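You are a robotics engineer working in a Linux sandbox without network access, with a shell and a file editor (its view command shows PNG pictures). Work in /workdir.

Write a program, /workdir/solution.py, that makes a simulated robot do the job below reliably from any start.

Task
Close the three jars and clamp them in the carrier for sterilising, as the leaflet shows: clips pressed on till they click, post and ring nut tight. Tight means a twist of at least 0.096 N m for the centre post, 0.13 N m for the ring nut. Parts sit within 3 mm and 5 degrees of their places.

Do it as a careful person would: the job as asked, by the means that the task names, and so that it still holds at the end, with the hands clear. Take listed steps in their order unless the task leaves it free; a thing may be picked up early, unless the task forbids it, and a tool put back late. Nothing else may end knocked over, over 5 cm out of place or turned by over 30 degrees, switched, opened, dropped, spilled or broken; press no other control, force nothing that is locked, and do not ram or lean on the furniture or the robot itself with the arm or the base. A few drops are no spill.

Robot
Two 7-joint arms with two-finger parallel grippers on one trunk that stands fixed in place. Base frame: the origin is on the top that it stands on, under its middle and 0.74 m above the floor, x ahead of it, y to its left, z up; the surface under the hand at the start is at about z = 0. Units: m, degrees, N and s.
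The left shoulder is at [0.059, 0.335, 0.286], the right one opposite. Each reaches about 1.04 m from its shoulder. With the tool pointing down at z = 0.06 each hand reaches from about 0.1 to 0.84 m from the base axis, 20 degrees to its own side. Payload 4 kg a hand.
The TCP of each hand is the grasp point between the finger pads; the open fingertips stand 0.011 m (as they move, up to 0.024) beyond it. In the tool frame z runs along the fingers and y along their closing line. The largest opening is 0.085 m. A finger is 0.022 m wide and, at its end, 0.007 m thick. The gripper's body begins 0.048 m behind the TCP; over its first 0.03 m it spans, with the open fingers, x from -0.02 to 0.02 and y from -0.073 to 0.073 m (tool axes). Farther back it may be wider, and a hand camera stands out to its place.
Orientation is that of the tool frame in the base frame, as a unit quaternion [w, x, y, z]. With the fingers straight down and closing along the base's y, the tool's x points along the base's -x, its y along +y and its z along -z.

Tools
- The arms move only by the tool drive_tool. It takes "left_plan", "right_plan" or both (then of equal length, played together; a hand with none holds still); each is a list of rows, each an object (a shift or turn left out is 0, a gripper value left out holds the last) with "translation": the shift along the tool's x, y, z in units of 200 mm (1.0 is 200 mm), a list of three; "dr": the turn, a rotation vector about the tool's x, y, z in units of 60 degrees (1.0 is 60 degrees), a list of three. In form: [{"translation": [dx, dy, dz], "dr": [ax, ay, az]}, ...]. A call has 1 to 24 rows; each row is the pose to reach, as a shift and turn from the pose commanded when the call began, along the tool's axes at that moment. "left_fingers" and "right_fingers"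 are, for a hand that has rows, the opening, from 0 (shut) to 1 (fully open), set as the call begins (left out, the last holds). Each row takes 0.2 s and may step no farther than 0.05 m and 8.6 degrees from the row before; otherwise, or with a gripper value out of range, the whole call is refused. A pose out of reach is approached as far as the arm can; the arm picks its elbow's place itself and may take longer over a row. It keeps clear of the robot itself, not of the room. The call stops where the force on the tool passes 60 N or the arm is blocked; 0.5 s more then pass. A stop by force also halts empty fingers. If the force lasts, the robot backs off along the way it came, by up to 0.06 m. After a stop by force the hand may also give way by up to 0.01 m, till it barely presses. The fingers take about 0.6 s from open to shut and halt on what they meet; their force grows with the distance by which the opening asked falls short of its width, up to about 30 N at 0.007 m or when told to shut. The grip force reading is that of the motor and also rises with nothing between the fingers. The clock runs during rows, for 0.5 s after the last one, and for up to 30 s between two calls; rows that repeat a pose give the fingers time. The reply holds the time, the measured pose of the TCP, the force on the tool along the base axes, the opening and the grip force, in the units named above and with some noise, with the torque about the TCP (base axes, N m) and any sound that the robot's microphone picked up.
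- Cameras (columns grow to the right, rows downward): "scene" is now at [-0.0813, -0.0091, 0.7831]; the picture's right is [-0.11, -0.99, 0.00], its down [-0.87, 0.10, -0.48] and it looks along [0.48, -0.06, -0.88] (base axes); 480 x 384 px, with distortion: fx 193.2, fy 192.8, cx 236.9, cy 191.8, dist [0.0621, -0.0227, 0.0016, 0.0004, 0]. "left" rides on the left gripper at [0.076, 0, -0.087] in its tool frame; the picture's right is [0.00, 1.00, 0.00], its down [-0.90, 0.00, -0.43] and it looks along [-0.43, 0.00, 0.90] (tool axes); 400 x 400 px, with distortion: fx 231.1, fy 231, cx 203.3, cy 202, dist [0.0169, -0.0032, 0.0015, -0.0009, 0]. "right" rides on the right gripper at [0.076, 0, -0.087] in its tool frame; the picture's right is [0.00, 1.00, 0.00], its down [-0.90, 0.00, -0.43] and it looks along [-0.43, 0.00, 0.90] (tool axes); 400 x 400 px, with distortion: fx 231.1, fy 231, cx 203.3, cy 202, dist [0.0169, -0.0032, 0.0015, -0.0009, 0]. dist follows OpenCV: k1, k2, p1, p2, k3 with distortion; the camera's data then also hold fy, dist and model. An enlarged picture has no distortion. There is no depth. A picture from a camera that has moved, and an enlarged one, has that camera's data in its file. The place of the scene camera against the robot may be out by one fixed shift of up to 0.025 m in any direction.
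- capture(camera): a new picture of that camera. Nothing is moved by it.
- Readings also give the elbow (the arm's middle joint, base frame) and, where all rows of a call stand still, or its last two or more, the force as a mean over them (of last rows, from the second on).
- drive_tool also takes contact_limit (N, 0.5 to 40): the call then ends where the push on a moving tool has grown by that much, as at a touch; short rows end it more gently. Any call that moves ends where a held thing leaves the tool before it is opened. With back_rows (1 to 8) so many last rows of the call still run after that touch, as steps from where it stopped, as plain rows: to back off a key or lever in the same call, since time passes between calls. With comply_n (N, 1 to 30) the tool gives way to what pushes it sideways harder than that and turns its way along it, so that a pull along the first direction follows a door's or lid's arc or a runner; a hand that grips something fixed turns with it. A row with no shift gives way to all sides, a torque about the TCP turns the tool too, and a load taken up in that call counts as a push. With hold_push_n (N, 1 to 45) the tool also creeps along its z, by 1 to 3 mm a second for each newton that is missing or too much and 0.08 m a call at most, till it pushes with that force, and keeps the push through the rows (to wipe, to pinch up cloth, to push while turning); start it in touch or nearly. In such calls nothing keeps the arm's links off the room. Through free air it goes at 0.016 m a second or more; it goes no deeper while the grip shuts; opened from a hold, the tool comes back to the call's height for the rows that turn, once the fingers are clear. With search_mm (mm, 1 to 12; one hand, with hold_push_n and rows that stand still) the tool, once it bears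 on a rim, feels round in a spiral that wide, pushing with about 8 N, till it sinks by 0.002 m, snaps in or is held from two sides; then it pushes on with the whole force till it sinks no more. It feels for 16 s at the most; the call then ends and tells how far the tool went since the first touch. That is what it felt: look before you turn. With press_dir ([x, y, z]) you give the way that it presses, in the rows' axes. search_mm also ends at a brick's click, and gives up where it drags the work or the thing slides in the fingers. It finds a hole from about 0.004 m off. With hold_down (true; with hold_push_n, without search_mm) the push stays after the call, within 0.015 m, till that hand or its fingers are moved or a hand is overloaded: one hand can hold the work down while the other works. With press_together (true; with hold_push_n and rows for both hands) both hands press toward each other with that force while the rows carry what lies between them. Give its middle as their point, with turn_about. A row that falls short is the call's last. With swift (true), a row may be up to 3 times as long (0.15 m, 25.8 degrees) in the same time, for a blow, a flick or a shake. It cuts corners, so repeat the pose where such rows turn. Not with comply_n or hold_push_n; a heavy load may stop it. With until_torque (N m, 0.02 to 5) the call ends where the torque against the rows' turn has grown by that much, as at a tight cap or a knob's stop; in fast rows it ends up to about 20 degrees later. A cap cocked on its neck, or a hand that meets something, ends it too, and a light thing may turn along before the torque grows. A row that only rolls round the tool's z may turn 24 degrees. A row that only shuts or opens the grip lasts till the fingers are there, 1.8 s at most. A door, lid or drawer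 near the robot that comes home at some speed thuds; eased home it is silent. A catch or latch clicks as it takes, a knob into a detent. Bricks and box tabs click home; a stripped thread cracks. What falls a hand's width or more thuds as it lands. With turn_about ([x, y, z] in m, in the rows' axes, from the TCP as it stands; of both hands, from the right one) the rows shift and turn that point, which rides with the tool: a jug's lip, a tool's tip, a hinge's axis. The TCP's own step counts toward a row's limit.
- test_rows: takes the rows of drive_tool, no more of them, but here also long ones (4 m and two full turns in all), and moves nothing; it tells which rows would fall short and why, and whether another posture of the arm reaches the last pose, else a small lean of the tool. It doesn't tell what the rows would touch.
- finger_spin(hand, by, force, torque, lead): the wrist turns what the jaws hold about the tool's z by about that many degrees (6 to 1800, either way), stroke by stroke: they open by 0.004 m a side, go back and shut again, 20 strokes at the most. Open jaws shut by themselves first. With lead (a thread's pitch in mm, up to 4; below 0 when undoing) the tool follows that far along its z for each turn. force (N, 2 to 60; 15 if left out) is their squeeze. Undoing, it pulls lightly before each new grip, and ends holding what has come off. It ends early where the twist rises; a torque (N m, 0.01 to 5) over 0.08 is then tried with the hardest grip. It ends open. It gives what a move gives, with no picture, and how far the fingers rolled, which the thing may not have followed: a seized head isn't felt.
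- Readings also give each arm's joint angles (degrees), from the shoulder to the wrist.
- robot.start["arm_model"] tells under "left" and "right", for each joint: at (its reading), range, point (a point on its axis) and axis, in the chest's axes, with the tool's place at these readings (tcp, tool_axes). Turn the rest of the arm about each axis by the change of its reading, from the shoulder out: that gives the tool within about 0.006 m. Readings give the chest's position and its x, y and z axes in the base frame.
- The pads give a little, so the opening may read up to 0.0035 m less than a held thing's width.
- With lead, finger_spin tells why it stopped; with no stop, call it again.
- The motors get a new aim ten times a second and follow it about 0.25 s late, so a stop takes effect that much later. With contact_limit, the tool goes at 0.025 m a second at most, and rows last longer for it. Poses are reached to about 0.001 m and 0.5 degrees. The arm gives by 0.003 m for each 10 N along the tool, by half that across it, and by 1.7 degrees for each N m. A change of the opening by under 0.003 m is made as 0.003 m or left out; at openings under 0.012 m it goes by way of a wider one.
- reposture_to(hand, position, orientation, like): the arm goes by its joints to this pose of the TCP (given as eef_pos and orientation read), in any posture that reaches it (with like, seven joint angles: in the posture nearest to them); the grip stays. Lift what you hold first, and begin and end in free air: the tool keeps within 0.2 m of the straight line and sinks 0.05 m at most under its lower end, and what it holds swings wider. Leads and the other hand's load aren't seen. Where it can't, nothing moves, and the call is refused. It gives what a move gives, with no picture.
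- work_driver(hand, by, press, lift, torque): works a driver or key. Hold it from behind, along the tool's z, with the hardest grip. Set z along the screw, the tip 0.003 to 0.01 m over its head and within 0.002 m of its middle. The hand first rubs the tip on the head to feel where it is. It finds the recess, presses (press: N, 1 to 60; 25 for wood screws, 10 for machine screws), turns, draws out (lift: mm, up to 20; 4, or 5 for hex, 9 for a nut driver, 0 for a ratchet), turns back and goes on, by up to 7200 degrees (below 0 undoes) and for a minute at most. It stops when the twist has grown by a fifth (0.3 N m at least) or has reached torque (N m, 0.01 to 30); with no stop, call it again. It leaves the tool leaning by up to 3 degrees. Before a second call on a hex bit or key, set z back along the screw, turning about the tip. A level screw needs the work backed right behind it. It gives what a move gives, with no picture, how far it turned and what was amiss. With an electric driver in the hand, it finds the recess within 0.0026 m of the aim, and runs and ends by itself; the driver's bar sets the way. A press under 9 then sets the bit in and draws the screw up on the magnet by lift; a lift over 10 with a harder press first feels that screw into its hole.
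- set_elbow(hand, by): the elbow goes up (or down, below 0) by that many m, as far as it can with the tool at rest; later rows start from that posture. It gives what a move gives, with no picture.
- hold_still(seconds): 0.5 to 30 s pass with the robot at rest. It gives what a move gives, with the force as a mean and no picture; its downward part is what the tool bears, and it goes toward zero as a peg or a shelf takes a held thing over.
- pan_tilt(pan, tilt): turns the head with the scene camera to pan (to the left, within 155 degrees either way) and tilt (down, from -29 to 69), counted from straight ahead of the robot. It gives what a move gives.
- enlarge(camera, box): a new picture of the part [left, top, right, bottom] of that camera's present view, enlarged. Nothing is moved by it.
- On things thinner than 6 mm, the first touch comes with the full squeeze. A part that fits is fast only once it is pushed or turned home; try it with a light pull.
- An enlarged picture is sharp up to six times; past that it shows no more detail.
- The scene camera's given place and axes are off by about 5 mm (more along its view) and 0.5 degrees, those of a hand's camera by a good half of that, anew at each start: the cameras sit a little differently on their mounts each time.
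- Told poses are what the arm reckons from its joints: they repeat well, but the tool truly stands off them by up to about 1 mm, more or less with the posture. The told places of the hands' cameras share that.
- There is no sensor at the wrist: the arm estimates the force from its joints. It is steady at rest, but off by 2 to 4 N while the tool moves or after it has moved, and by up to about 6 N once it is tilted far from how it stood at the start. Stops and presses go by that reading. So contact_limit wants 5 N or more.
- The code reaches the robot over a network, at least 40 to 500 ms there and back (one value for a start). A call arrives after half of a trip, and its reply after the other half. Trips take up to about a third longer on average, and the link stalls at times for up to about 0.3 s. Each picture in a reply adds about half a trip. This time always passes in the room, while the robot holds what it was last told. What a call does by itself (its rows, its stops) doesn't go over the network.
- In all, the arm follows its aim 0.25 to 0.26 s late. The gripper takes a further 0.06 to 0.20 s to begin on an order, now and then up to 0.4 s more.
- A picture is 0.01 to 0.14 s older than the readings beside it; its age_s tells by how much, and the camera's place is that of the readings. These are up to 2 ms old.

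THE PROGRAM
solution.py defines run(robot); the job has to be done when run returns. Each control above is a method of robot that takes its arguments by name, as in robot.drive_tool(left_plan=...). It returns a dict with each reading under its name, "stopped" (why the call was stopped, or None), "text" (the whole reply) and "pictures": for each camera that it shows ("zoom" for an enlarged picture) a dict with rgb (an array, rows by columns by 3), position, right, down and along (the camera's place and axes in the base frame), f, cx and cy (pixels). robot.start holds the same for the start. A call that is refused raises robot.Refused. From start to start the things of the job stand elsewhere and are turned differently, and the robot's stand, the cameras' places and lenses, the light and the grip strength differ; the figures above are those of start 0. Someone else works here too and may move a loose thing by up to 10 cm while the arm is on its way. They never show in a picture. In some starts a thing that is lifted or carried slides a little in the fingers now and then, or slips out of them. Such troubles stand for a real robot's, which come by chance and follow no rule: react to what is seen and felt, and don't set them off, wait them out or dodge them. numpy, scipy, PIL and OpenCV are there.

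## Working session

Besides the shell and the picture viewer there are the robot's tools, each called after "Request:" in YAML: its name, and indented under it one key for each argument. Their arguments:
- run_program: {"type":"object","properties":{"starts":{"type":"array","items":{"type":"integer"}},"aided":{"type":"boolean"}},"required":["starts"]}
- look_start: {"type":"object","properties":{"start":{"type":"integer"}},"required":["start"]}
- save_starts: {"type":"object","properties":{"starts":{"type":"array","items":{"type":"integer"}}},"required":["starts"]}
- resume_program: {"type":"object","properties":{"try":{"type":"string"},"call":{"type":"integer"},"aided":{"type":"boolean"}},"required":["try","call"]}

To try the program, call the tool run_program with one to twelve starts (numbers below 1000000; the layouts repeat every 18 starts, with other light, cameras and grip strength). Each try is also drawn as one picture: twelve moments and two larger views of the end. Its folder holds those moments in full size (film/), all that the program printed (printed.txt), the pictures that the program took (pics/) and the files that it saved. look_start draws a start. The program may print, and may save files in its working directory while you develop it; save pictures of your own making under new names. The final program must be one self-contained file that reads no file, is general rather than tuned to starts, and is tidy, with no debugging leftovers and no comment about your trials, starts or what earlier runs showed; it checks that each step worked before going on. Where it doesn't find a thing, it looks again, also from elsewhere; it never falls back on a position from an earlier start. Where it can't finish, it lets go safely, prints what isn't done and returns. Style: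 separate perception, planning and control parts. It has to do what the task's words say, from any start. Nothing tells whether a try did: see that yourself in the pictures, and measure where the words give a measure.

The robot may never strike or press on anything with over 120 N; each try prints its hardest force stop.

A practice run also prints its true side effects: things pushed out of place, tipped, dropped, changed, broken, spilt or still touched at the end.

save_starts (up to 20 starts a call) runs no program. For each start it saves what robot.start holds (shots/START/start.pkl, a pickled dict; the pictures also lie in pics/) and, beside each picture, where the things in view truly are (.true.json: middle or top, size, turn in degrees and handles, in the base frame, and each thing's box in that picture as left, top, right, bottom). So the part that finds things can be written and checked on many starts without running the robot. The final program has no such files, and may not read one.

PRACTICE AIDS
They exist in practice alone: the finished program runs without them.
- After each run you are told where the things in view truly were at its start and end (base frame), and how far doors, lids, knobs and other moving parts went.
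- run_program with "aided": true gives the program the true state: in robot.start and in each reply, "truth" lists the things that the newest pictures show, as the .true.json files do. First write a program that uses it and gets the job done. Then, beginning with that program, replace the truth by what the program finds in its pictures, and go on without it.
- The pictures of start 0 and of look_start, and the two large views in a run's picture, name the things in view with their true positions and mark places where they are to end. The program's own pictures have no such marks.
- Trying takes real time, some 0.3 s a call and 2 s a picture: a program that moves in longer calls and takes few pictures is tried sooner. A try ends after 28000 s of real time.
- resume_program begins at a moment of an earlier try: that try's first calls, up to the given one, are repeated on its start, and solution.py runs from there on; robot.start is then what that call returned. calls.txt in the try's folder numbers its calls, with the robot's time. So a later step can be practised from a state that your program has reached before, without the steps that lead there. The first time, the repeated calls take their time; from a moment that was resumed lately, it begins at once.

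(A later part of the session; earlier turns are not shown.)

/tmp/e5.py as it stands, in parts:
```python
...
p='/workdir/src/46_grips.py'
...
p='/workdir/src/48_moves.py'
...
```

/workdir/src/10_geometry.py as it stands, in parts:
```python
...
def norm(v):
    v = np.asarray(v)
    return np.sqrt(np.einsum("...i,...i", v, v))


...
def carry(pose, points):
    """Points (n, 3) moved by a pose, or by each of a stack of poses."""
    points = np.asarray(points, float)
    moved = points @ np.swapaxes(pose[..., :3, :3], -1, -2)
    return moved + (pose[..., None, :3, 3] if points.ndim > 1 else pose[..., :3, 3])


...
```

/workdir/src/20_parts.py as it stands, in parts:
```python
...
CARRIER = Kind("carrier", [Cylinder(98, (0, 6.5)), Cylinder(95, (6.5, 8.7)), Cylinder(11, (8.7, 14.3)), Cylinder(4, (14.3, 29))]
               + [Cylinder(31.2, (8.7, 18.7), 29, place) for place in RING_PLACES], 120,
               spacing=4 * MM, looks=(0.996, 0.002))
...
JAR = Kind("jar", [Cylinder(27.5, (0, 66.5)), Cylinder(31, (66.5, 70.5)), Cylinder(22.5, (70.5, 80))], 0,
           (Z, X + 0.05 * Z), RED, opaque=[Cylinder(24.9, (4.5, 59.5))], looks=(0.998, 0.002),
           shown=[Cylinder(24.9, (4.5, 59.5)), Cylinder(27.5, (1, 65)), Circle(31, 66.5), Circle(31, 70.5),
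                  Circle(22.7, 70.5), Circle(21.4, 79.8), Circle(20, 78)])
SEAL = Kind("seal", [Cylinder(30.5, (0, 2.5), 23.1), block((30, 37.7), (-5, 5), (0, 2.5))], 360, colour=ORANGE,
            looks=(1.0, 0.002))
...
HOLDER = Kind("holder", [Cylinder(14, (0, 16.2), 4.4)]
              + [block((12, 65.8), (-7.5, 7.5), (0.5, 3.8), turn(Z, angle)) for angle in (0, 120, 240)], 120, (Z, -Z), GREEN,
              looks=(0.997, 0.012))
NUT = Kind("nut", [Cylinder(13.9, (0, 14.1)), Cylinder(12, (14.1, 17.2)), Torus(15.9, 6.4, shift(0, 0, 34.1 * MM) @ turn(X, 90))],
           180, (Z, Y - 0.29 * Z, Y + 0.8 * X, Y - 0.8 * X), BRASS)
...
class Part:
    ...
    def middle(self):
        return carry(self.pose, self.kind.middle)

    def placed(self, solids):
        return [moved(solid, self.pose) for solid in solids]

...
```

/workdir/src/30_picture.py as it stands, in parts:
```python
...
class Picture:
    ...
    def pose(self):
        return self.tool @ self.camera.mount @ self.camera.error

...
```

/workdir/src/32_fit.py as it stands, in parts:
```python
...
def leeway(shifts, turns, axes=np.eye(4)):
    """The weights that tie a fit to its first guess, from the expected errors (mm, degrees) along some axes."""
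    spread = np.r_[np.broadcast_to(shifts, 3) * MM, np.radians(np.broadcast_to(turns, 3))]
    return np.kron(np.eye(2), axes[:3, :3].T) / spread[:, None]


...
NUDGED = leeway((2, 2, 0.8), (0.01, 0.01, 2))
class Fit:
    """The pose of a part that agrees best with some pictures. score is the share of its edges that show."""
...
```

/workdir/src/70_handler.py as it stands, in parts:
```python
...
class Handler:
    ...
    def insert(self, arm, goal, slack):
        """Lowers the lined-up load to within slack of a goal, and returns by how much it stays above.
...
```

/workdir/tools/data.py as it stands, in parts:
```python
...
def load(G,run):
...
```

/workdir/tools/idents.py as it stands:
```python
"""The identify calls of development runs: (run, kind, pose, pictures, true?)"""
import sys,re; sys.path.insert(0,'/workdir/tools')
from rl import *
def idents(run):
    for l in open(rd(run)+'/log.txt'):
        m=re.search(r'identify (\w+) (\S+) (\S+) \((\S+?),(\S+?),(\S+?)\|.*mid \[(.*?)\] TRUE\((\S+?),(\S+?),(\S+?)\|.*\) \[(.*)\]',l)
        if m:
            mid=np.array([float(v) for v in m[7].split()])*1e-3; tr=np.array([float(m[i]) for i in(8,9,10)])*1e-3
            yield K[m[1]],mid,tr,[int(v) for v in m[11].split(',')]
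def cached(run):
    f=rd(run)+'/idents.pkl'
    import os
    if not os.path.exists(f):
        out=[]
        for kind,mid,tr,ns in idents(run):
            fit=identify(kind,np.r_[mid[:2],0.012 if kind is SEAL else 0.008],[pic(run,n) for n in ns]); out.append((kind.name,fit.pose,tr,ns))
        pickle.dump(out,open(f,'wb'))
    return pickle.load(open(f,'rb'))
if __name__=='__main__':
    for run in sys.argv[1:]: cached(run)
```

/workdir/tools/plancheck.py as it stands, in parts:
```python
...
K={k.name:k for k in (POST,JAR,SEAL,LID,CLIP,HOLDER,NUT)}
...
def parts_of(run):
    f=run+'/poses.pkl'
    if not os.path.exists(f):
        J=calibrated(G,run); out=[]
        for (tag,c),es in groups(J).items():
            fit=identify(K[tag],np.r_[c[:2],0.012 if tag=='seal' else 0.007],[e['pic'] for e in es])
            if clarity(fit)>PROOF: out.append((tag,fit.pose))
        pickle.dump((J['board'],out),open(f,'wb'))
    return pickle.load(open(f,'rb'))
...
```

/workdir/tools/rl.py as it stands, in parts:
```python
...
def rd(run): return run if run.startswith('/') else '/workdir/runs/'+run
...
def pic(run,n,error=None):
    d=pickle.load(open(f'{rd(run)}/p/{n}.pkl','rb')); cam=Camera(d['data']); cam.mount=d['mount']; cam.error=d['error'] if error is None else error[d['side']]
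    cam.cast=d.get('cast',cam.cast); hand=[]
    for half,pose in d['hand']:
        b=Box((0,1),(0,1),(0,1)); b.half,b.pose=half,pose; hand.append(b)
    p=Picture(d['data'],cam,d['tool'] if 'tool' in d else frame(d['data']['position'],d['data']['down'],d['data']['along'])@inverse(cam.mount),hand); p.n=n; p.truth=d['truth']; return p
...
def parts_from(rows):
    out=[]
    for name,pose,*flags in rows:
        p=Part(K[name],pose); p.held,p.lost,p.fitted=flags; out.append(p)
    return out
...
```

```bash
cd /workdir && for r in 021_start9 021_start11 021_start14; do echo $r; grep -E "\] (lower|line_up|DONE|measure_hold|next_move|CLEAR|SLID|  fit (lid|held_lid|jar))" runs/$r/log.txt | awk '/DONE seal/{n++} n>=3{print} /DONE lid/{m++; if(m>=3) exit}' | grep -v "fit held" | cut -c1-170 | head -${N:-36}; N=14; done
```

```text
021_start9
[455|1036s] DONE seal (433.3,-103.4,87.6|y-59.6 t0.0) TRUE(434,-106,95|y31 t2 z92-97)
[455|1036s] next_move right lid (452.1,-212.4,10.0|y-5.7 t0.0) w61/0 pitch 0->0 SEAT (434.0,-6.3,90.2|y45.4 t0.0) cost 201 cpu 2.7
[460|1050s]   fit lid 0.72/530 c1.19 (452.7,-212.5,10.7|y-5.7 t0.0) d [ 0.6 -0.1  0.7] 0.0 TRUE(452,-212,18|y6 t0 z10-25)
[466|1060s]   fit lid 0.73/530 c1.22 (453.0,-212.9,11.1|y-5.7 t0.0) d [ 0.3 -0.4  0.4] 0.0 TRUE(452,-212,18|y6 t0 z10-25)
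[466|1060s] measure_hold hold (0.6,-0.0,20.9|y-30.2 t179.6) seen (0.5,-0.0,21.0|y-30.2 t179.9) cpu 0.2
[473|1069s]   fit jar 0.48/409 c0.44 (434.1,-7.8,17.4|y-14.8 t0.0) d [ 0.1 -1.5  0.2] 0.0 TRUE(433,-8,59|y-20 t0 z19-99)
[477|1076s] line_up (434.1,-7.8,90.4|y45.4 t0.0) cpu 0.7
[478|1078s] lower 4.9 mm above cpu 0.0
[479|1080s] lower 2.9 mm above cpu 0.0
[479|1080s] CLEAR HAND <run_path>.Setback: the lid does not come down on its seal
[486|1092s] lower -0.1 mm above cpu 0.0
[497|1109s] next_move right lid (452.5,-211.9,10.0|y-5.7 t0.0) w61/0 pitch 0->0 SEAT (434.1,-7.8,90.4|y30.4 t0.0) cost 180 cpu 3.3
[501|1118s]   fit lid 0.67/530 c1.09 (453.0,-211.3,10.7|y-5.7 t0.0) d [0.5 0.6 0.7] 0.0 TRUE(453,-212,18|y6 t0 z10-25)
[506|1126s]   fit lid 0.67/530 c1.15 (453.4,-211.2,11.1|y-5.7 t0.0) d [0.4 0.1 0.4] 0.0 TRUE(453,-212,18|y6 t0 z10-25)
[506|1126s] measure_hold hold (0.8,-0.0,21.3|y60.3 t179.9) seen (0.8,-0.0,21.3|y60.3 t179.9) cpu 0.2
[513|1136s]   fit jar 0.54/380 c0.35 (432.9,-8.0,18.8|y-14.8 t0.0) d [-1.2 -0.3  1.4] 0.0 TRUE(433,-8,59|y-19 t0 z19-99)
[517|1142s] line_up (432.9,-8.0,91.8|y30.5 t0.0) cpu 0.7
[518|1144s] lower 1.5 mm above cpu 0.0
[519|1146s] lower 1.5 mm above cpu 0.0
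[523|1150s]   fit lid 0.70/530 c0.49 (433.4,-7.9,93.3|y30.4 t0.8) d [-0.1 -0.3  0.1] 0.8 TRUE(433,-8,100|y42 t0 z93-108)
[524|1152s] DONE lid (432.9,-8.0,91.8|y30.5 t0.0) TRUE(433,-8,100|y42 t0 z93-108)
[524|1152s] next_move right lid (365.2,-239.6,10.0|y-19.3 t0.0) w61/0 pitch 0->0 SEAT (349.3,-54.0,89.9|y0.4 t0.0) cost 212 cpu 1.6
[528|1160s]   fit lid 0.69/530 c1.11 (365.6,-239.9,10.7|y-19.3 t0.0) d [ 0.5 -0.3  0.7] 0.0 TRUE(365,-240,18|y-90 t0 z10-25)
[534|1169s]   fit lid 0.67/530 c1.18 (366.2,-239.6,11.0|y-19.3 t0.0) d [0.5 0.3 0.3] 0.0 TRUE(365,-240,18|y-90 t0 z10-25)
[534|1169s] measure_hold hold (0.1,-0.0,20.9|y45.0 t179.7) seen (0.1,-0.1,20.9|y45.0 t179.4) cpu 0.2
[541|1177s]   fit jar 0.55/411 c0.41 (350.2,-55.0,18.6|y-30.4 t0.0) d [ 0.9 -1.   1.7] 0.0 TRUE(350,-55,59|y56 t0 z19-99)
[545|1184s] line_up (350.2,-55.0,91.6|y0.7 t0.0) cpu 0.6
[546|1186s] lower 2.0 mm above cpu 0.0
[547|1187s] lower 2.0 mm above cpu 0.0
[551|1192s]   fit lid 0.71/530 c0.60 (350.5,-54.8,93.4|y0.7 t0.7) d [-0.4 -0.3 -0.2] 0.5 TRUE(350,-55,100|y-70 t0 z93-108)
[552|1194s] DONE lid (350.2,-55.0,91.6|y0.7 t0.0) TRUE(350,-55,100|y-70 t0 z93-108)
[552|1194s] next_move right lid (253.3,-252.9,10.0|y-16.5 t0.0) w61/0 pitch 35->35 SEAT (433.3,-103.4,90.1|y-74.6 t0.0) cost 285 cpu 0.6
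[556|1199s]   fit lid 0.59/530 c1.03 (254.4,-252.5,10.5|y-16.5 t0.0) d [1.1 0.3 0.5] 0.0 TRUE(253,-253,18|y-123 t0 z10-25)
[562|1209s]   fit lid 0.60/530 c0.92 (255.1,-253.0,10.4|y-16.5 t0.0) d [ 0.7 -0.5 -0.1] 0.0 TRUE(253,-254,18|y-123 t0 z10-25)
[562|1209s] measure_hold hold (8.8,-0.1,22.7|y50.6 t144.9) seen (8.3,-0.1,23.0|y50.3 t146.0) cpu 0.3
[569|1218s]   fit jar 0.48/552 c0.79 (433.0,-103.0,18.5|y89.8 t0.0) d [-0.4  0.5  1.4] 0.0 TRUE(433,-102,59|y13 t0 z19-99)
021_start11
[490|904s] DONE seal (434.6,-102.6,90.0|y-60.5 t0.0) TRUE(435,-105,94|y31 t3 z91-97)
[490|904s] next_move right lid (448.6,-213.8,10.0|y-8.4 t0.0) w61/0 pitch 0->0 SEAT (433.1,-5.3,91.7|y44.5 t0.0) cost 202 cpu 3.1
[495|917s]   fit lid 0.73/530 c1.27 (449.5,-215.0,8.1|y-8.4 t0.0) d [ 0.8 -1.2 -1.9] 0.0 TRUE(449,-214,18|y87 t0 z10-25)
[501|924s]   fit lid 0.73/530 c1.27 (449.1,-215.2,7.4|y-8.4 t0.0) d [-0.4 -0.2 -0.7] 0.0 TRUE(449,-214,18|y87 t0 z10-25)
[501|924s] measure_hold hold (0.0,0.1,21.7|y-44.9 t179.7) seen (-0.4,0.1,22.3|y-44.9 t179.3) cpu 0.3
[508|933s]   fit jar 0.54/475 c0.62 (434.4,-7.5,18.1|y-0.6 t0.0) d [ 1.4 -2.3 -0.6] 0.0 TRUE(433,-7,59|y-81 t0 z19-99)
[511|936s] line_up (434.4,-7.5,91.1|y44.4 t0.0) cpu 0.8
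[512|938s] lower -1.5 mm above cpu 0.0
[516|942s]   fit lid 0.72/425 c0.27 (433.7,-7.9,89.3|y44.6 t0.3) d [-0.7 -0.1 -0.3] 0.5 TRUE(433,-7,100|y140 t0 z93-108)
[517|943s] DONE lid (434.4,-7.5,91.1|y44.4 t0.0) TRUE(433,-7,100|y140 t0 z93-108)
[517|943s] next_move right lid (364.0,-239.7,10.0|y-12.6 t0.0) w61/0 pitch 0->0 SEAT (349.2,-56.1,92.4|y-0.5 t0.0) cost 212 cpu 2.0
[521|951s]   fit lid 0.72/530 c1.25 (365.3,-240.8,8.2|y-12.6 t0.0) d [ 1.3 -1.2 -1.8] 0.0 TRUE(365,-240,18|y-90 t0 z10-25)
[527|958s]   fit lid 0.75/530 c1.23 (365.5,-240.9,7.1|y-12.6 t0.0) d [ 0.2 -0.  -1. ] 0.0 TRUE(365,-240,18|y-90 t0 z10-25)
[527|958s] measure_hold hold (0.0,0.1,22.1|y-44.8 t179.9) seen (-0.3,0.1,22.6|y-44.8 t179.7) cpu 0.2
021_start14
[590|1397s] DONE seal (430.6,-105.0,90.8|y-59.7 t0.0) TRUE(432,-107,95|y31 t4 z91-99)
[590|1397s] next_move right lid (449.0,-261.2,10.0|y2.4 t0.0) w61/0 pitch 0->0 SEAT (430.6,-7.4,93.3|y75.3 t0.0) cost 207 cpu 2.5
[595|1411s]   fit lid 0.73/530 c1.29 (449.7,-262.0,8.0|y2.4 t0.0) d [ 0.7 -0.8 -1.9] 0.0 TRUE(450,-261,18|y-2 t0 z10-25)
[601|1420s]   fit lid 0.76/527 c1.28 (449.1,-262.2,7.1|y2.4 t0.0) d [-0.6 -0.2 -1. ] 0.0 TRUE(450,-261,18|y-2 t0 z10-25)
[601|1420s] measure_hold hold (-0.7,0.4,22.7|y-60.0 t179.7) seen (-1.0,0.4,23.1|y-60.0 t179.7) cpu 0.2
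[608|1431s]   fit jar 0.48/418 c0.37 (430.8,-8.4,19.4|y-45.0 t0.0) d [ 0.2 -1.  -1. ] 0.0 TRUE(430,-9,59|y119 t0 z19-99)
[611|1436s] line_up (430.8,-8.4,92.4|y75.4 t0.0) cpu 0.8
[612|1439s] lower -1.3 mm above cpu 0.0
[616|1444s]   fit lid 0.71/427 c0.39 (429.8,-8.3,91.8|y75.4 t2.2) d [-0.2  0.1  0.7] 2.2 TRUE(430,-8,103|y69 t2 z94-111)
[617|1446s] DONE lid (430.8,-8.4,92.4|y75.4 t0.0) TRUE(430,-8,103|y69 t2 z94-111)
[617|1446s] next_move right lid (363.8,-239.8,10.0|y7.8 t0.0) w61/0 pitch 0->0 SEAT (345.5,-56.3,93.2|y30.3 t0.0) cost 215 cpu 1.7
[621|1454s]   fit lid 0.74/530 c1.28 (364.6,-240.9,8.1|y7.8 t0.0) d [ 0.8 -1.1 -1.9] 0.0 TRUE(365,-240,18|y-90 t0 z10-25)
[627|1464s]   fit lid 0.75/527 c1.30 (364.6,-240.7,7.1|y7.8 t0.0) d [-0.   0.2 -1. ] 0.0 TRUE(365,-240,18|y-90 t0 z10-25)
[627|1464s] measure_hold hold (0.7,0.3,22.6|y-75.1 t179.8) seen (0.4,0.3,23.0|y-75.1 t179.8) cpu 0.2
```

```bash
cd /workdir && cat src/32_fit.py; grep -n "def clarity" -B2 -A22 src/34_search.py; grep -n "def best_fit" -A25 src/34_search.py
```

```text
# ======================================================================================
# Perception: fitting a part's edges to pictures
# ======================================================================================

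ARM_ERROR = 0.6 * MM


def outline(edges, pose, eye):
    """The points and tangents of a part's edges as an eye sees them."""
    points, tangents = carry(pose, edges[..., :3]), edges[..., 3:6] @ np.swapaxes(pose[..., :3, :3], -1, -2)
    bulge, aside = edges[..., 6:], np.cross(tangents, points - eye)
    sine = np.clip(bulge / np.maximum(norm(aside), MM)[..., None], -0.5, 0.5)
    return points + bulge * (np.sqrt(1 - sine ** 2) * unit(aside) + sine * np.cross(tangents, unit(aside))), tangents


def visible_edges(kind, pose, picture, blockers=()):
    eye = picture.pose[:3, 3]
    points, tangents = outline(kind.edges, pose, eye)
    keep = picture.inside(picture.project(points)) & (norm(np.cross(tangents, unit(points - eye))) > 0.25)
    for solids, place, reach in ((kind.opaque, pose, 2 * kind.radius), (picture.hand, picture.tool, 0.25),
                                 (blockers, np.eye(4), 0.2)):
        local = inverse(place)
        keep[keep] = ~hidden(carry(local, points[keep]), carry(local, eye), solids, reach)
    return kind.edges[keep]


class Trace:
    """A part's visible edges in one picture, matched to the edges that the picture shows.

    offset is how far the camera seems to have stood from its place; axes has its z along the line of sight.
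    """

    def __init__(self, kind, pose, picture, blockers=()):
        self.picture, self.edges = picture, visible_edges(kind, pose, picture, blockers)
        self.offset = np.zeros(3)
        self.sight = carry(inverse(picture.pose), carry(pose, kind.middle))
        self.axes = frame(self.sight, Y, self.sight)[:3, :3]

    def project(self, pose):
        """Sets the edges' places and normals in the picture, and its pixels per metre there."""
        self.camera = self.picture.pose @ shift(self.offset)
        self.points, tangents = outline(self.edges, pose, self.camera[:3, 3])
        self.pixels = self.picture.project(self.points, self.camera)
        along = unit(self.picture.project(self.points + MM * tangents, self.camera) - self.pixels)
        self.normals = np.c_[-along[:, 1], along[:, 0]]
        self.seen = (self.points - self.camera[:3, 3]) @ self.camera[:3, :3]
        self.scale = self.picture.f / np.maximum(self.seen[:, 2], 0.02)

    def match(self, pose, reach):
        """For each edge point the distance to the likeliest edge in the picture, and its weight."""
        self.project(pose)
        spread = max(reach * np.median(self.scale), 0.9)
        steps = np.arange(-int(2 * spread) - 2, int(2 * spread) + 3)
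        strength = self.picture.contrast(self.pixels[:, None] + steps[:, None] * self.normals[:, None], self.normals)
        before, here, after = strength[:, :-2], strength[:, 1:-1], strength[:, 2:]
        places = steps[1:-1] + np.clip((after - before) / np.maximum(4 * here - 2 * before - 2 * after, 1e-6), -0.5, 0.5)
        weights = ((here > before) & (here >= after)) * here ** 2 / (here ** 2 + CLEAR_EDGE ** 2)
        weights = weights * np.exp(-0.5 * (places / spread) ** 2)
        best = np.arange(len(weights)), (weights * here ** 0.25).argmax(1)
        return places[best] / self.scale, weights[best]

    def levers(self, centre):
        """How the edges move along their normals as the part moves, and as the camera does."""
        ray = self.seen[:, :2] / self.seen[:, 2:]
        push = np.c_[self.normals, -(self.normals * ray).sum(1)]
        world = push @ self.camera[:3, :3].T
        return np.c_[world, np.cross(self.points - centre, world)], -np.c_[push, np.cross(self.seen, push)]


def leeway(shifts, turns, axes=np.eye(4)):
    """The weights that tie a fit to its first guess, from the expected errors (mm, degrees) along some axes."""
    spread = np.r_[np.broadcast_to(shifts, 3) * MM, np.radians(np.broadcast_to(turns, 3))]
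    return np.kron(np.eye(2), axes[:3, :3].T) / spread[:, None]


FREE = leeway(10, 15)
STANDING = leeway((10, 10, 0.01), (0.01, 0.01, 15))
NUDGED = leeway((2, 2, 0.8), (0.01, 0.01, 2))


class Fit:
    """The pose of a part that agrees best with some pictures. score is the share of its edges that show."""

    REACHES = (3 * MM, 1.5 * MM, 0.8 * MM, 0.4 * MM)

    def __init__(self, kind, guess, pictures, ties=FREE, reaches=REACHES, blockers=(), calibrate=False):
        self.kind, self.guess, self.pose, self.ties = kind, guess, guess, ties
        self.calibrate, self.traces = calibrate, []
        offsets = {}
        for reach in reaches:
            self.traces = [Trace(kind, self.pose, picture, blockers) for picture in pictures]
            self.traces = [trace for trace in self.traces if len(trace.edges) > 5]
            for trace in self.traces:
                trace.offset = offsets.setdefault(trace.picture, trace.offset)
            for _ in range(3):
                self.improve(reach)
        weights = np.concatenate([trace.match(self.pose, 0.4 * MM)[1] for trace in self.traces] + [np.zeros(1)])
        self.score, self.support = weights.mean(), len(weights)

    def improve(self, reach):
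        """One least-squares step for the pose, a small offset of each picture and perhaps the camera's error."""
        centre, count = carry(self.pose, self.kind.middle), 12 + 3 * len(self.traces)
        gone = np.r_[centre - carry(self.guess, self.kind.middle),
                     Rotation.from_matrix(self.pose[:3, :3] @ self.guess[:3, :3].T).as_rotvec()]
        rows, wanted = [np.c_[self.ties, np.zeros((6, count - 6))]], [-self.ties @ gone]
        mounting = leeway((2, 2, 3), 0.3) if self.calibrate else leeway(1e-4, 1e-4)
        error = self.traces[0].picture.camera.error if self.calibrate and self.traces else np.eye(4)
        rows.append(np.c_[np.zeros((6, 6)), mounting, np.zeros((6, count - 12))])
        wanted.append(-mounting @ np.r_[error[:3, 3], np.radians(turn_vector(np.eye(4), error))])
        for index, trace in enumerate(self.traces):
            misses, weights = trace.match(self.pose, reach)
            weights = np.sqrt(weights * min(1, 30 / len(weights))) / (0.8 * reach)
            part, camera = trace.levers(centre)
            own = np.eye(count)[12 + 3 * index:15 + 3 * index]
            spread = np.hypot(ARM_ERROR if len(self.traces) > 1 else 1e-5, self.kind.doubt * norm(trace.sight) * Z)
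            stay = trace.axes.T / spread[:, None]
            rows += [(np.c_[part, camera, np.zeros((len(part), count - 12))] + camera[:, :3] @ own) * weights[:, None],
                     stay @ own]
            wanted += [misses * weights, -stay @ trace.offset]
        rows, wanted = np.concatenate(rows), np.concatenate(wanted)
        step = np.linalg.solve(rows.T @ rows, rows.T @ wanted)
        self.pose = shift(centre) @ twist(step[:6]) @ shift(-centre) @ self.pose
        for trace, change in zip(self.traces, step[12:].reshape(-1, 3)):
            trace.offset += change
        if self.calibrate and self.traces:
            self.traces[0].picture.camera.error = error @ twist(step[6:12])


180-
181-
182:def clarity(fit):
183-    """How well a fit shows the part itself, and not just edges of other things: about 1 where it is there."""
184-    scan, here = Scan([trace.picture for trace in fit.traces], 0.6 * MM), (fit.kind, fit.pose[None], np.zeros((1, 3)))
185-    if not scan.edges:
186-        return 0.0
187-    share = np.mean([scan.edge_share(*here, picture) for picture in scan.edges])
188-    colour = np.mean([scan.colour_share(*here, picture) for picture in scan.edges]) if fit.kind.colour else 1
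189-    return np.sqrt(fit.score * max(share, 0)) * min(1, colour / 0.3) / {JAR: 0.27, LID: 0.4}.get(fit.kind, 0.5)
190-
191-
192-def best_fit(kind, point, pictures, blockers=()):
193-    """The best fit of a kind that rests in any attitude near a point."""
194-    return max((Fit(kind, pose, pictures, reaches=Fit.REACHES[1:], blockers=blockers)
195-                for _, pose in guesses(kind, point, pictures)[:3]), key=lambda fit: fit.score)
196-
197-
198-def sightings(kind, scan, places, leans=(0,)):
199-    """Where in the square patches round some places a kind may lie: (rating, pose), the best first."""
200-    across = ticks(-PATCH / 2, PATCH / 2, 3.4 * MM)
201-    shifts, poses, found = grid(across, across, (0,)), attitudes(kind, leans), []
202-    for place in places:
203-        ratings = scan.rate(kind, shift(place) @ poses, shifts)
204-        best = ratings.max(0).reshape(len(across), -1)
192:def best_fit(kind, point, pictures, blockers=()):
193-    """The best fit of a kind that rests in any attitude near a point."""
194-    return max((Fit(kind, pose, pictures, reaches=Fit.REACHES[1:], blockers=blockers)
195-                for _, pose in guesses(kind, point, pictures)[:3]), key=lambda fit: fit.score)
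196-
197-
198-def sightings(kind, scan, places, leans=(0,)):
199-    """Where in the square patches round some places a kind may lie: (rating, pose), the best first."""
200-    across = ticks(-PATCH / 2, PATCH / 2, 3.4 * MM)
201-    shifts, poses, found = grid(across, across, (0,)), attitudes(kind, leans), []
202-    for place in places:
203-        ratings = scan.rate(kind, shift(place) @ poses, shifts)
204-        best = ratings.max(0).reshape(len(across), -1)
205-        for index in np.flatnonzero((best == ndimage.maximum_filter(best, 7)) & (best > 0.1)):
206-            found.append((best.flat[index], shift(place + shifts[index]) @ poses[ratings[:, index].argmax()]))
207-    return sorted(found, key=lambda sighting: -sighting[0])
208-
209-
```

```bash
cd /workdir && export OMP_NUM_THREADS=1 && sed -i 's/fit=identify(/fit=best_fit(/' tools/plancheck.py tools/idents.py && cat > /tmp/z.py <<'E'
import sys; sys.path.insert(0,'/workdir/tools')
from rl import *
import collections
R=collections.defaultdict(list)
for run in sys.argv[1:]:
    for f in sorted(glob.glob(rd(run)+'/p/fit*.pkl'),key=lambda f:int(f.split('fit')[-1].split('_')[0])):
        d=pickle.load(open(f,'rb'))
        if d['held'] or d['ties'].shape!=NUDGED.shape or not np.allclose(d['ties'],NUDGED) or len(d['pics'])!=1: continue
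        kind=K[d['kind']]; p=pic(run,d['pics'][0]); mid=carry(d['guess'],kind.middle)
        c=[t for t in p.truth if t['name'].split()[-1]==kind.name or (kind is CARRIER and 'base' in t['name'])]
        if not c or kind in(SEAL,HOLDER,NUT): continue
        t=min(c,key=lambda t:norm(np.array(t['centre'])-mid)); tc=np.array(t['centre'])
        if norm(tc-mid)>0.008: continue
        bl=[s for q in parts_from(d['parts']) if not q.lost and norm(q.middle()-mid)<q.kind.radius+0.1 for s in q.placed(q.kind.opaque)]
        guess=d['guess'].copy(); inring=kind is JAR and abs(guess[2,3]-0.0187)<0.004 and guess[2,2]>0.99
        if guess[2,2]>0.999:
            if inring: guess[2,3]=0.0187
            elif abs(guess[2,3]-0.01)<0.0045: guess[2,3]=0.01
        z0=carry(guess,kind.middle)[2]
        out=[carry(d['pose'],kind.middle)-tc]
        f2=Fit(kind,guess,[p],leeway((2,2,2.5),(0.01,0.01,2)),blockers=bl); m=carry(f2.pose,kind.middle); ray=m-p.pose[:3,3]
        out.append(m+ray*(z0-m[2])/ray[2]-tc); out.append(np.r_[0,0,m[2]-z0])
        R[kind.name+('R' if inring else ''),run].append(np.array(out)*1e3)
for k in sorted(R):
    a=np.array(R[k]); print('%-8s %-12s n%2d'%(*k,len(a)),'old',a[:,0].mean(0),'rms %.2f'%np.sqrt((a[:,0,:2]**2).sum(1).mean()),'| new',a[:,1].mean(0),'rms %.2f'%np.sqrt((a[:,1,:2]**2).sum(1).mean()),'| free dz %.1f'%a[:,2,2].mean())
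E
python /tmp/z.py 020_start0 021_start4 021_start9 021_start11 021_start14
```

```text
carrier  020_start0   n 4 old [1.1 0.5 0.3] rms 1.26 | new [ 1.1  0.8 -0.5] rms 1.48 | free dz 0.9
carrier  021_start11  n 4 old [ 0.3  0.4 -0.4] rms 0.65 | new [ 0.2  0.5 -0.5] rms 0.70 | free dz 0.1
carrier  021_start14  n 5 old [ 0.3 -0.3  0.4] rms 0.72 | new [ 0.3  0.1 -0.5] rms 0.71 | free dz 1.3
carrier  021_start4   n 3 old [-0.   0.5  0.1] rms 0.60 | new [ 0.1  0.8 -0.5] rms 0.95 | free dz 0.7
carrier  021_start9   n 3 old [ 1.   0.4 -1.5] rms 1.31 | new [ 1.  -0.  -0.5] rms 1.61 | free dz -1.2
clip     021_start11  n16 old [ 0.2 -0.4 -1. ] rms 1.25 | new [ 0.8 -0.8 -0.3] rms 1.98 | free dz -1.3
clip     021_start14  n16 old [-0.7 -0.7 -1.2] rms 1.52 | new [ 0.1 -0.3 -0.2] rms 2.00 | free dz -2.0
clip     021_start9   n16 old [ 0.2 -0.  -0.4] rms 1.07 | new [-0.  -0.3 -0.1] rms 1.86 | free dz -0.3
jar      020_start0   n 6 old [0.4 0.8 1.3] rms 0.95 | new [ 0.8  1.2 -0. ] rms 1.52 | free dz 1.6
jar      021_start11  n10 old [0.3 0.6 0.3] rms 1.13 | new [0.4 0.5 0.2] rms 1.19 | free dz 0.2
jar      021_start14  n 8 old [ 0.1 -0.2  1.2] rms 0.39 | new [ 0.   0.3 -0. ] rms 0.76 | free dz 1.5
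jar      021_start4   n 6 old [0.3 0.6 1.2] rms 0.74 | new [ 0.2  1.3 -0. ] rms 1.44 | free dz 1.5
jar      021_start9   n 6 old [-0.  -0.2 -1.3] rms 0.75 | new [-0.2 -0.5 -0. ] rms 1.45 | free dz -1.7
jarR     020_start0   n 2 old [0.8 0.2 1.3] rms 1.32 | new [ 0.7  0.4 -0.3] rms 1.02 | free dz 1.5
jarR     021_start11  n 9 old [ 0.6 -0.3 -0.5] rms 1.14 | new [ 0.8 -0.4 -0.3] rms 1.32 | free dz -0.4
jarR     021_start14  n 9 old [ 0.4 -0.1  0.8] rms 0.91 | new [ 0.6 -0.2 -0.3] rms 1.02 | free dz -0.2
jarR     021_start4   n 2 old [-0.1  0.   1.2] rms 0.87 | new [-0.4  0.3 -0.3] rms 0.93 | free dz 1.9
jarR     021_start9   n10 old [ 0.3 -0.2 -0.8] rms 0.77 | new [ 0.2 -0.2 -0.3] rms 0.70 | free dz 0.5
lid      021_start11  n 6 old [ 0.4 -0.6 -2.7] rms 0.90 | new [ 1.6 -1.1 -0.5] rms 2.69 | free dz -2.8
lid      021_start14  n 6 old [-0.7 -0.9 -2.8] rms 1.26 | new [ 2.  -0.6 -0.5] rms 4.79 | free dz -2.8
lid      021_start9   n 8 old [0.9 0.3 0.3] rms 1.30 | new [ 0.4  0.1 -0.5] rms 0.65 | free dz 0.9
post     020_start0   n 2 old [ 0.3 -0.4 -0. ] rms 0.52 | new [ 0.3 -0.4  0.1] rms 0.56 | free dz -0.6
post     021_start11  n 3 old [ 0.1  0.5 -0. ] rms 0.84 | new [ 0.1  0.5 -0. ] rms 0.83 | free dz -0.1
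post     021_start14  n 5 old [ 1.  -0.1  0.1] rms 1.18 | new [ 1.  -0.1  0.3] rms 1.14 | free dz -0.5
post     021_start4   n 2 old [-0.8 -1.1  0.1] rms 1.35 | new [-0.8 -1.   0.1] rms 1.32 | free dz -0.3
post     021_start9   n 5 old [-0.4  0.4 -0.5] rms 0.87 | new [-0.6  0.5 -0.1] rms 1.14 | free dz -1.4
```

```bash
cd /workdir && export OMP_NUM_THREADS=1 && sed -i 's/out.append(m+ray\*(z0-m\[2\])\/ray\[2\]-tc)/out.append(np.r_[m[:2],z0]-tc)/; s/leeway((2,2,2.5)/leeway((2,2,1.5)/' /tmp/z.py && python /tmp/z.py 020_start0 021_start4 021_start9 021_start11 021_start14 | awk '{print $1,$2,$0}' | sed -E 's/^(\S+) (\S+) .* old .* rms ([0-9.]+) \| new .* rms ([0-9.]+).*/\1 \2 \3 \4/' | paste - - -
```

```text
carrier 020_start0 1.26 1.23	carrier 021_start11 0.65 0.66	carrier 021_start14 0.72 0.64
carrier 021_start4 0.60 0.60	carrier 021_start9 1.31 1.34	clip 021_start11 1.25 1.27
clip 021_start14 1.52 1.58	clip 021_start9 1.07 0.99	jar 020_start0 0.95 0.90
jar 021_start11 1.13 1.11	jar 021_start14 0.39 0.40	jar 021_start4 0.74 0.67
jar 021_start9 0.75 0.67	jarR 020_start0 1.32 1.25	jarR 021_start11 1.14 1.03
jarR 021_start14 0.91 0.77	jarR 021_start4 0.87 0.92	jarR 021_start9 0.77 0.96
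lid 021_start11 0.90 0.76	lid 021_start14 1.26 1.30	lid 021_start9 1.30 1.34
post 020_start0 0.52 0.51	post 021_start11 0.84 0.86	post 021_start14 1.18 1.18
post 021_start4 1.35 1.38	post 021_start9 0.87 0.69	
```

```bash
cd /workdir && grep -h "tighten" runs/02[0-2]*/log.txt | cut -c1-200 | head -20; grep -h "ladder" runs/022_start4/log.txt | cut -c1-120; cat src/40_kin.py | sed -n 30,107p
```

```text
[237|539s] tighten 1594 720 682! 2! True
[928|1625s] tighten 2498 90 90 14! 90 90 90 90 90 29! 15! False
[1088|2055s] tighten 2467 90 90 90 90 90 90 90 90 90 90 90 90 90 90 90 90 62! 90 90 90 90 90 90 90 29! 4! True
[394|1074s] tighten 1244 720 682! 2! True
[646|1688s] tighten 1518 720 691! 2! True
[290|780s] tighten 1656 720 711! 2! True
[953|1993s] tighten 2253 90 90 90 25! 90 90 90 90 90 90 90 90 90 32! 7! False
[1082|2354s] tighten 2339 90 90 59! 90 90 90 90 90 90 90 17! 13! False
[1165|2549s] tighten 2353 34! 24! False
[1242|2730s] tighten 2408 90 90 90 90 4! 90 90 27! 20! False
[1380|3103s] tighten 2505 90 43! 90 34! 90 90 90 90 90 75! 90 78! 90 90 26! 90 5! 90 90 45! 9! False
[1540|3562s] tighten 2589 90 9! 90 90 90 63! 90 90 90 90 10! 90 90 90 90 36! 13! False
[1731|4113s] tighten 2867 90 90 90 90 90 90 90 90 90 90 90 90 48! 90 90 27! 90 29! 61! 46! 90 19! 81! 90 19! 90 90 90 51! 4! False
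[29|171s] tighten 1608 720 684! 1! True
[122|338s] tighten 1507 720 720 2! 1! True
[27|148s] tighten 1390 720 681! 2! True
[29|178s] tighten 1669 720 720 2! 1! True
[30|160s] ladder 0.15 (2.0, True) {'holder': (90.0, 228, -130, 18), 'post': (-97.0, 355, -55, 87), 'nut': (-90.0, 155, -
[32|172s] ladder 0.2 (2.0, True) {'holder': (90.0, 228, -130, 18), 'post': (-100.0, 355, -55, 87), 'nut': (-90.0, 155, -
[34|183s] ladder 0.25 (1.0, True) {'holder': (90.0, 228, -130, 18), 'post': (-100.0, 355, -55, 87), 'nut': (-90.0, 155, 
[36|198s] ladder 0.3 (40.0, False) {'holder': (90.0, 228, -130, 18), 'post': (-100.0, 355, -55, 87), 'nut': (-90.0, 155,
    def forward(self, postures):
        """The tool's poses, and a point on each joint's axis with that axis."""
        angles = np.radians(postures - self.rest)
        rot, origin = np.tile(np.eye(3), (len(angles), 1, 1)), np.zeros((len(angles), 3))
        points, axes = [], []
        for joint, (point, axis) in enumerate(zip(self.points, self.axes)):
            points.append(rot @ point + origin)
            axes.append(rot @ axis)
            rot = rot @ about(axis, angles[:, joint])
            origin = points[-1] - rot @ point
        poses = np.tile(np.eye(4), (len(angles), 1, 1))
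        poses[:, :3, :3], poses[:, :3, 3] = rot, origin
        return poses @ self.tool, np.stack(points, 1), np.stack(axes, 1)

    def nudge(self, postures, target):
        """The least joint motion towards a pose, and how far off the tool was before it."""
        tool, points, axes = self.forward(postures)
        spin = np.cross(tool[:, :3, :3], target[..., :3, :3], axis=-2).sum(-1) / 2
        error = np.c_[target[..., :3, 3] - tool[:, :3, 3], spin]
        levers = np.concatenate([np.cross(axes, tool[:, None, :3, 3] - points), axes], -1)
        weights = np.linalg.solve(np.swapaxes(levers, 1, 2) @ levers + 2e-5 * np.eye(6), error[..., None])
        return postures + np.degrees(levers @ weights)[..., 0], norm(error)

    def follow(self, postures, path):
        """How the arm, from each posture, takes a path of poses: (n, rows, 7), and whether it can."""
        trace, able = [], np.ones(len(postures), bool)
        for target in path:
            before = postures
            for _ in range(3):
                postures, error = self.nudge(postures, target)
            able &= (error < 0.003) & (np.abs(postures - before).max(1) < 35)
            trace.append(postures)
        return np.stack(trace, 1), able

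    def slack(self, postures):
        """The distance to the nearest joint stop."""
        return np.minimum(postures - self.low, self.high - postures).min(-1)

    def roll_room(self, posture, way):
        """How far the last joint can still turn the tool about its z, one way (1) or the other (-1)."""
        return self.high[6] - posture[6] if way * self.axes[6] @ self.tool[:3, 2] > 0 else posture[6] - self.low[6]

    def within_reach(self, poses):
        """Whether the elbow can bend and stretch far enough for each of a stack of poses."""
        upper, fore, hand = self.lengths
        span = norm(poses[:, :3, 3] - hand * poses[:, :3, 2] - self.shoulder)
        bend = np.degrees(np.arccos(np.clip((span ** 2 - upper ** 2 - fore ** 2) / (2 * upper * fore), -1, 1)))
        return (bend > self.low[3] + 15) & (bend < self.high[3] - 7)

    def postures(self, target, swivel_step=12):
        """A spread of postures that reach a pose."""
        upper, fore, hand = self.lengths
        reach = target[:3, 3] - hand * target[:3, 2] - self.shoulder
        span = norm(reach)
        if not abs(upper - fore) < span < upper + fore:
            return np.zeros((0, 7))
        along = (span ** 2 + upper ** 2 - fore ** 2) / (2 * span)
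        across = frame(self.shoulder, Z, reach)[:3, :2]
        swivel = np.radians(np.arange(-90, 91, swivel_step))
        elbow = along * unit(reach) + np.sqrt(upper ** 2 - along ** 2) * np.c_[np.sin(swivel), np.cos(swivel)] @ across.T
        found = []
        for shoulder_side, wrist_side in itertools.product((1, -1), repeat=2):
            rot, angles = np.tile(np.eye(3), (len(elbow), 1, 1)), []
            for link, side in ((elbow, shoulder_side), (reach - elbow, 1), (target[:3, 2], wrist_side)):
                x, y, z = np.einsum("nji,nj->in", rot, np.broadcast_to(unit(link), elbow.shape))
                angles += [np.arctan2(side * y, side * x), side * np.arccos(np.clip(z, -1, 1))]
                rot = rot @ about(Z, angles[-2]) @ about(Y, angles[-1])
            rest = np.swapaxes(rot, 1, 2) @ target[:3, :3] @ self.upright.T
            angles.append(np.arctan2(rest[:, 1, 0], rest[:, 0, 0]))
            found.append(np.degrees(angles).T * self.signs)
        found = np.concatenate(found)
        found = found[self.slack(found) > -3]
        for _ in range(4):
            found, error = self.nudge(found, target)
        return found[(error < 0.001) & (self.slack(found) > 0)]
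```

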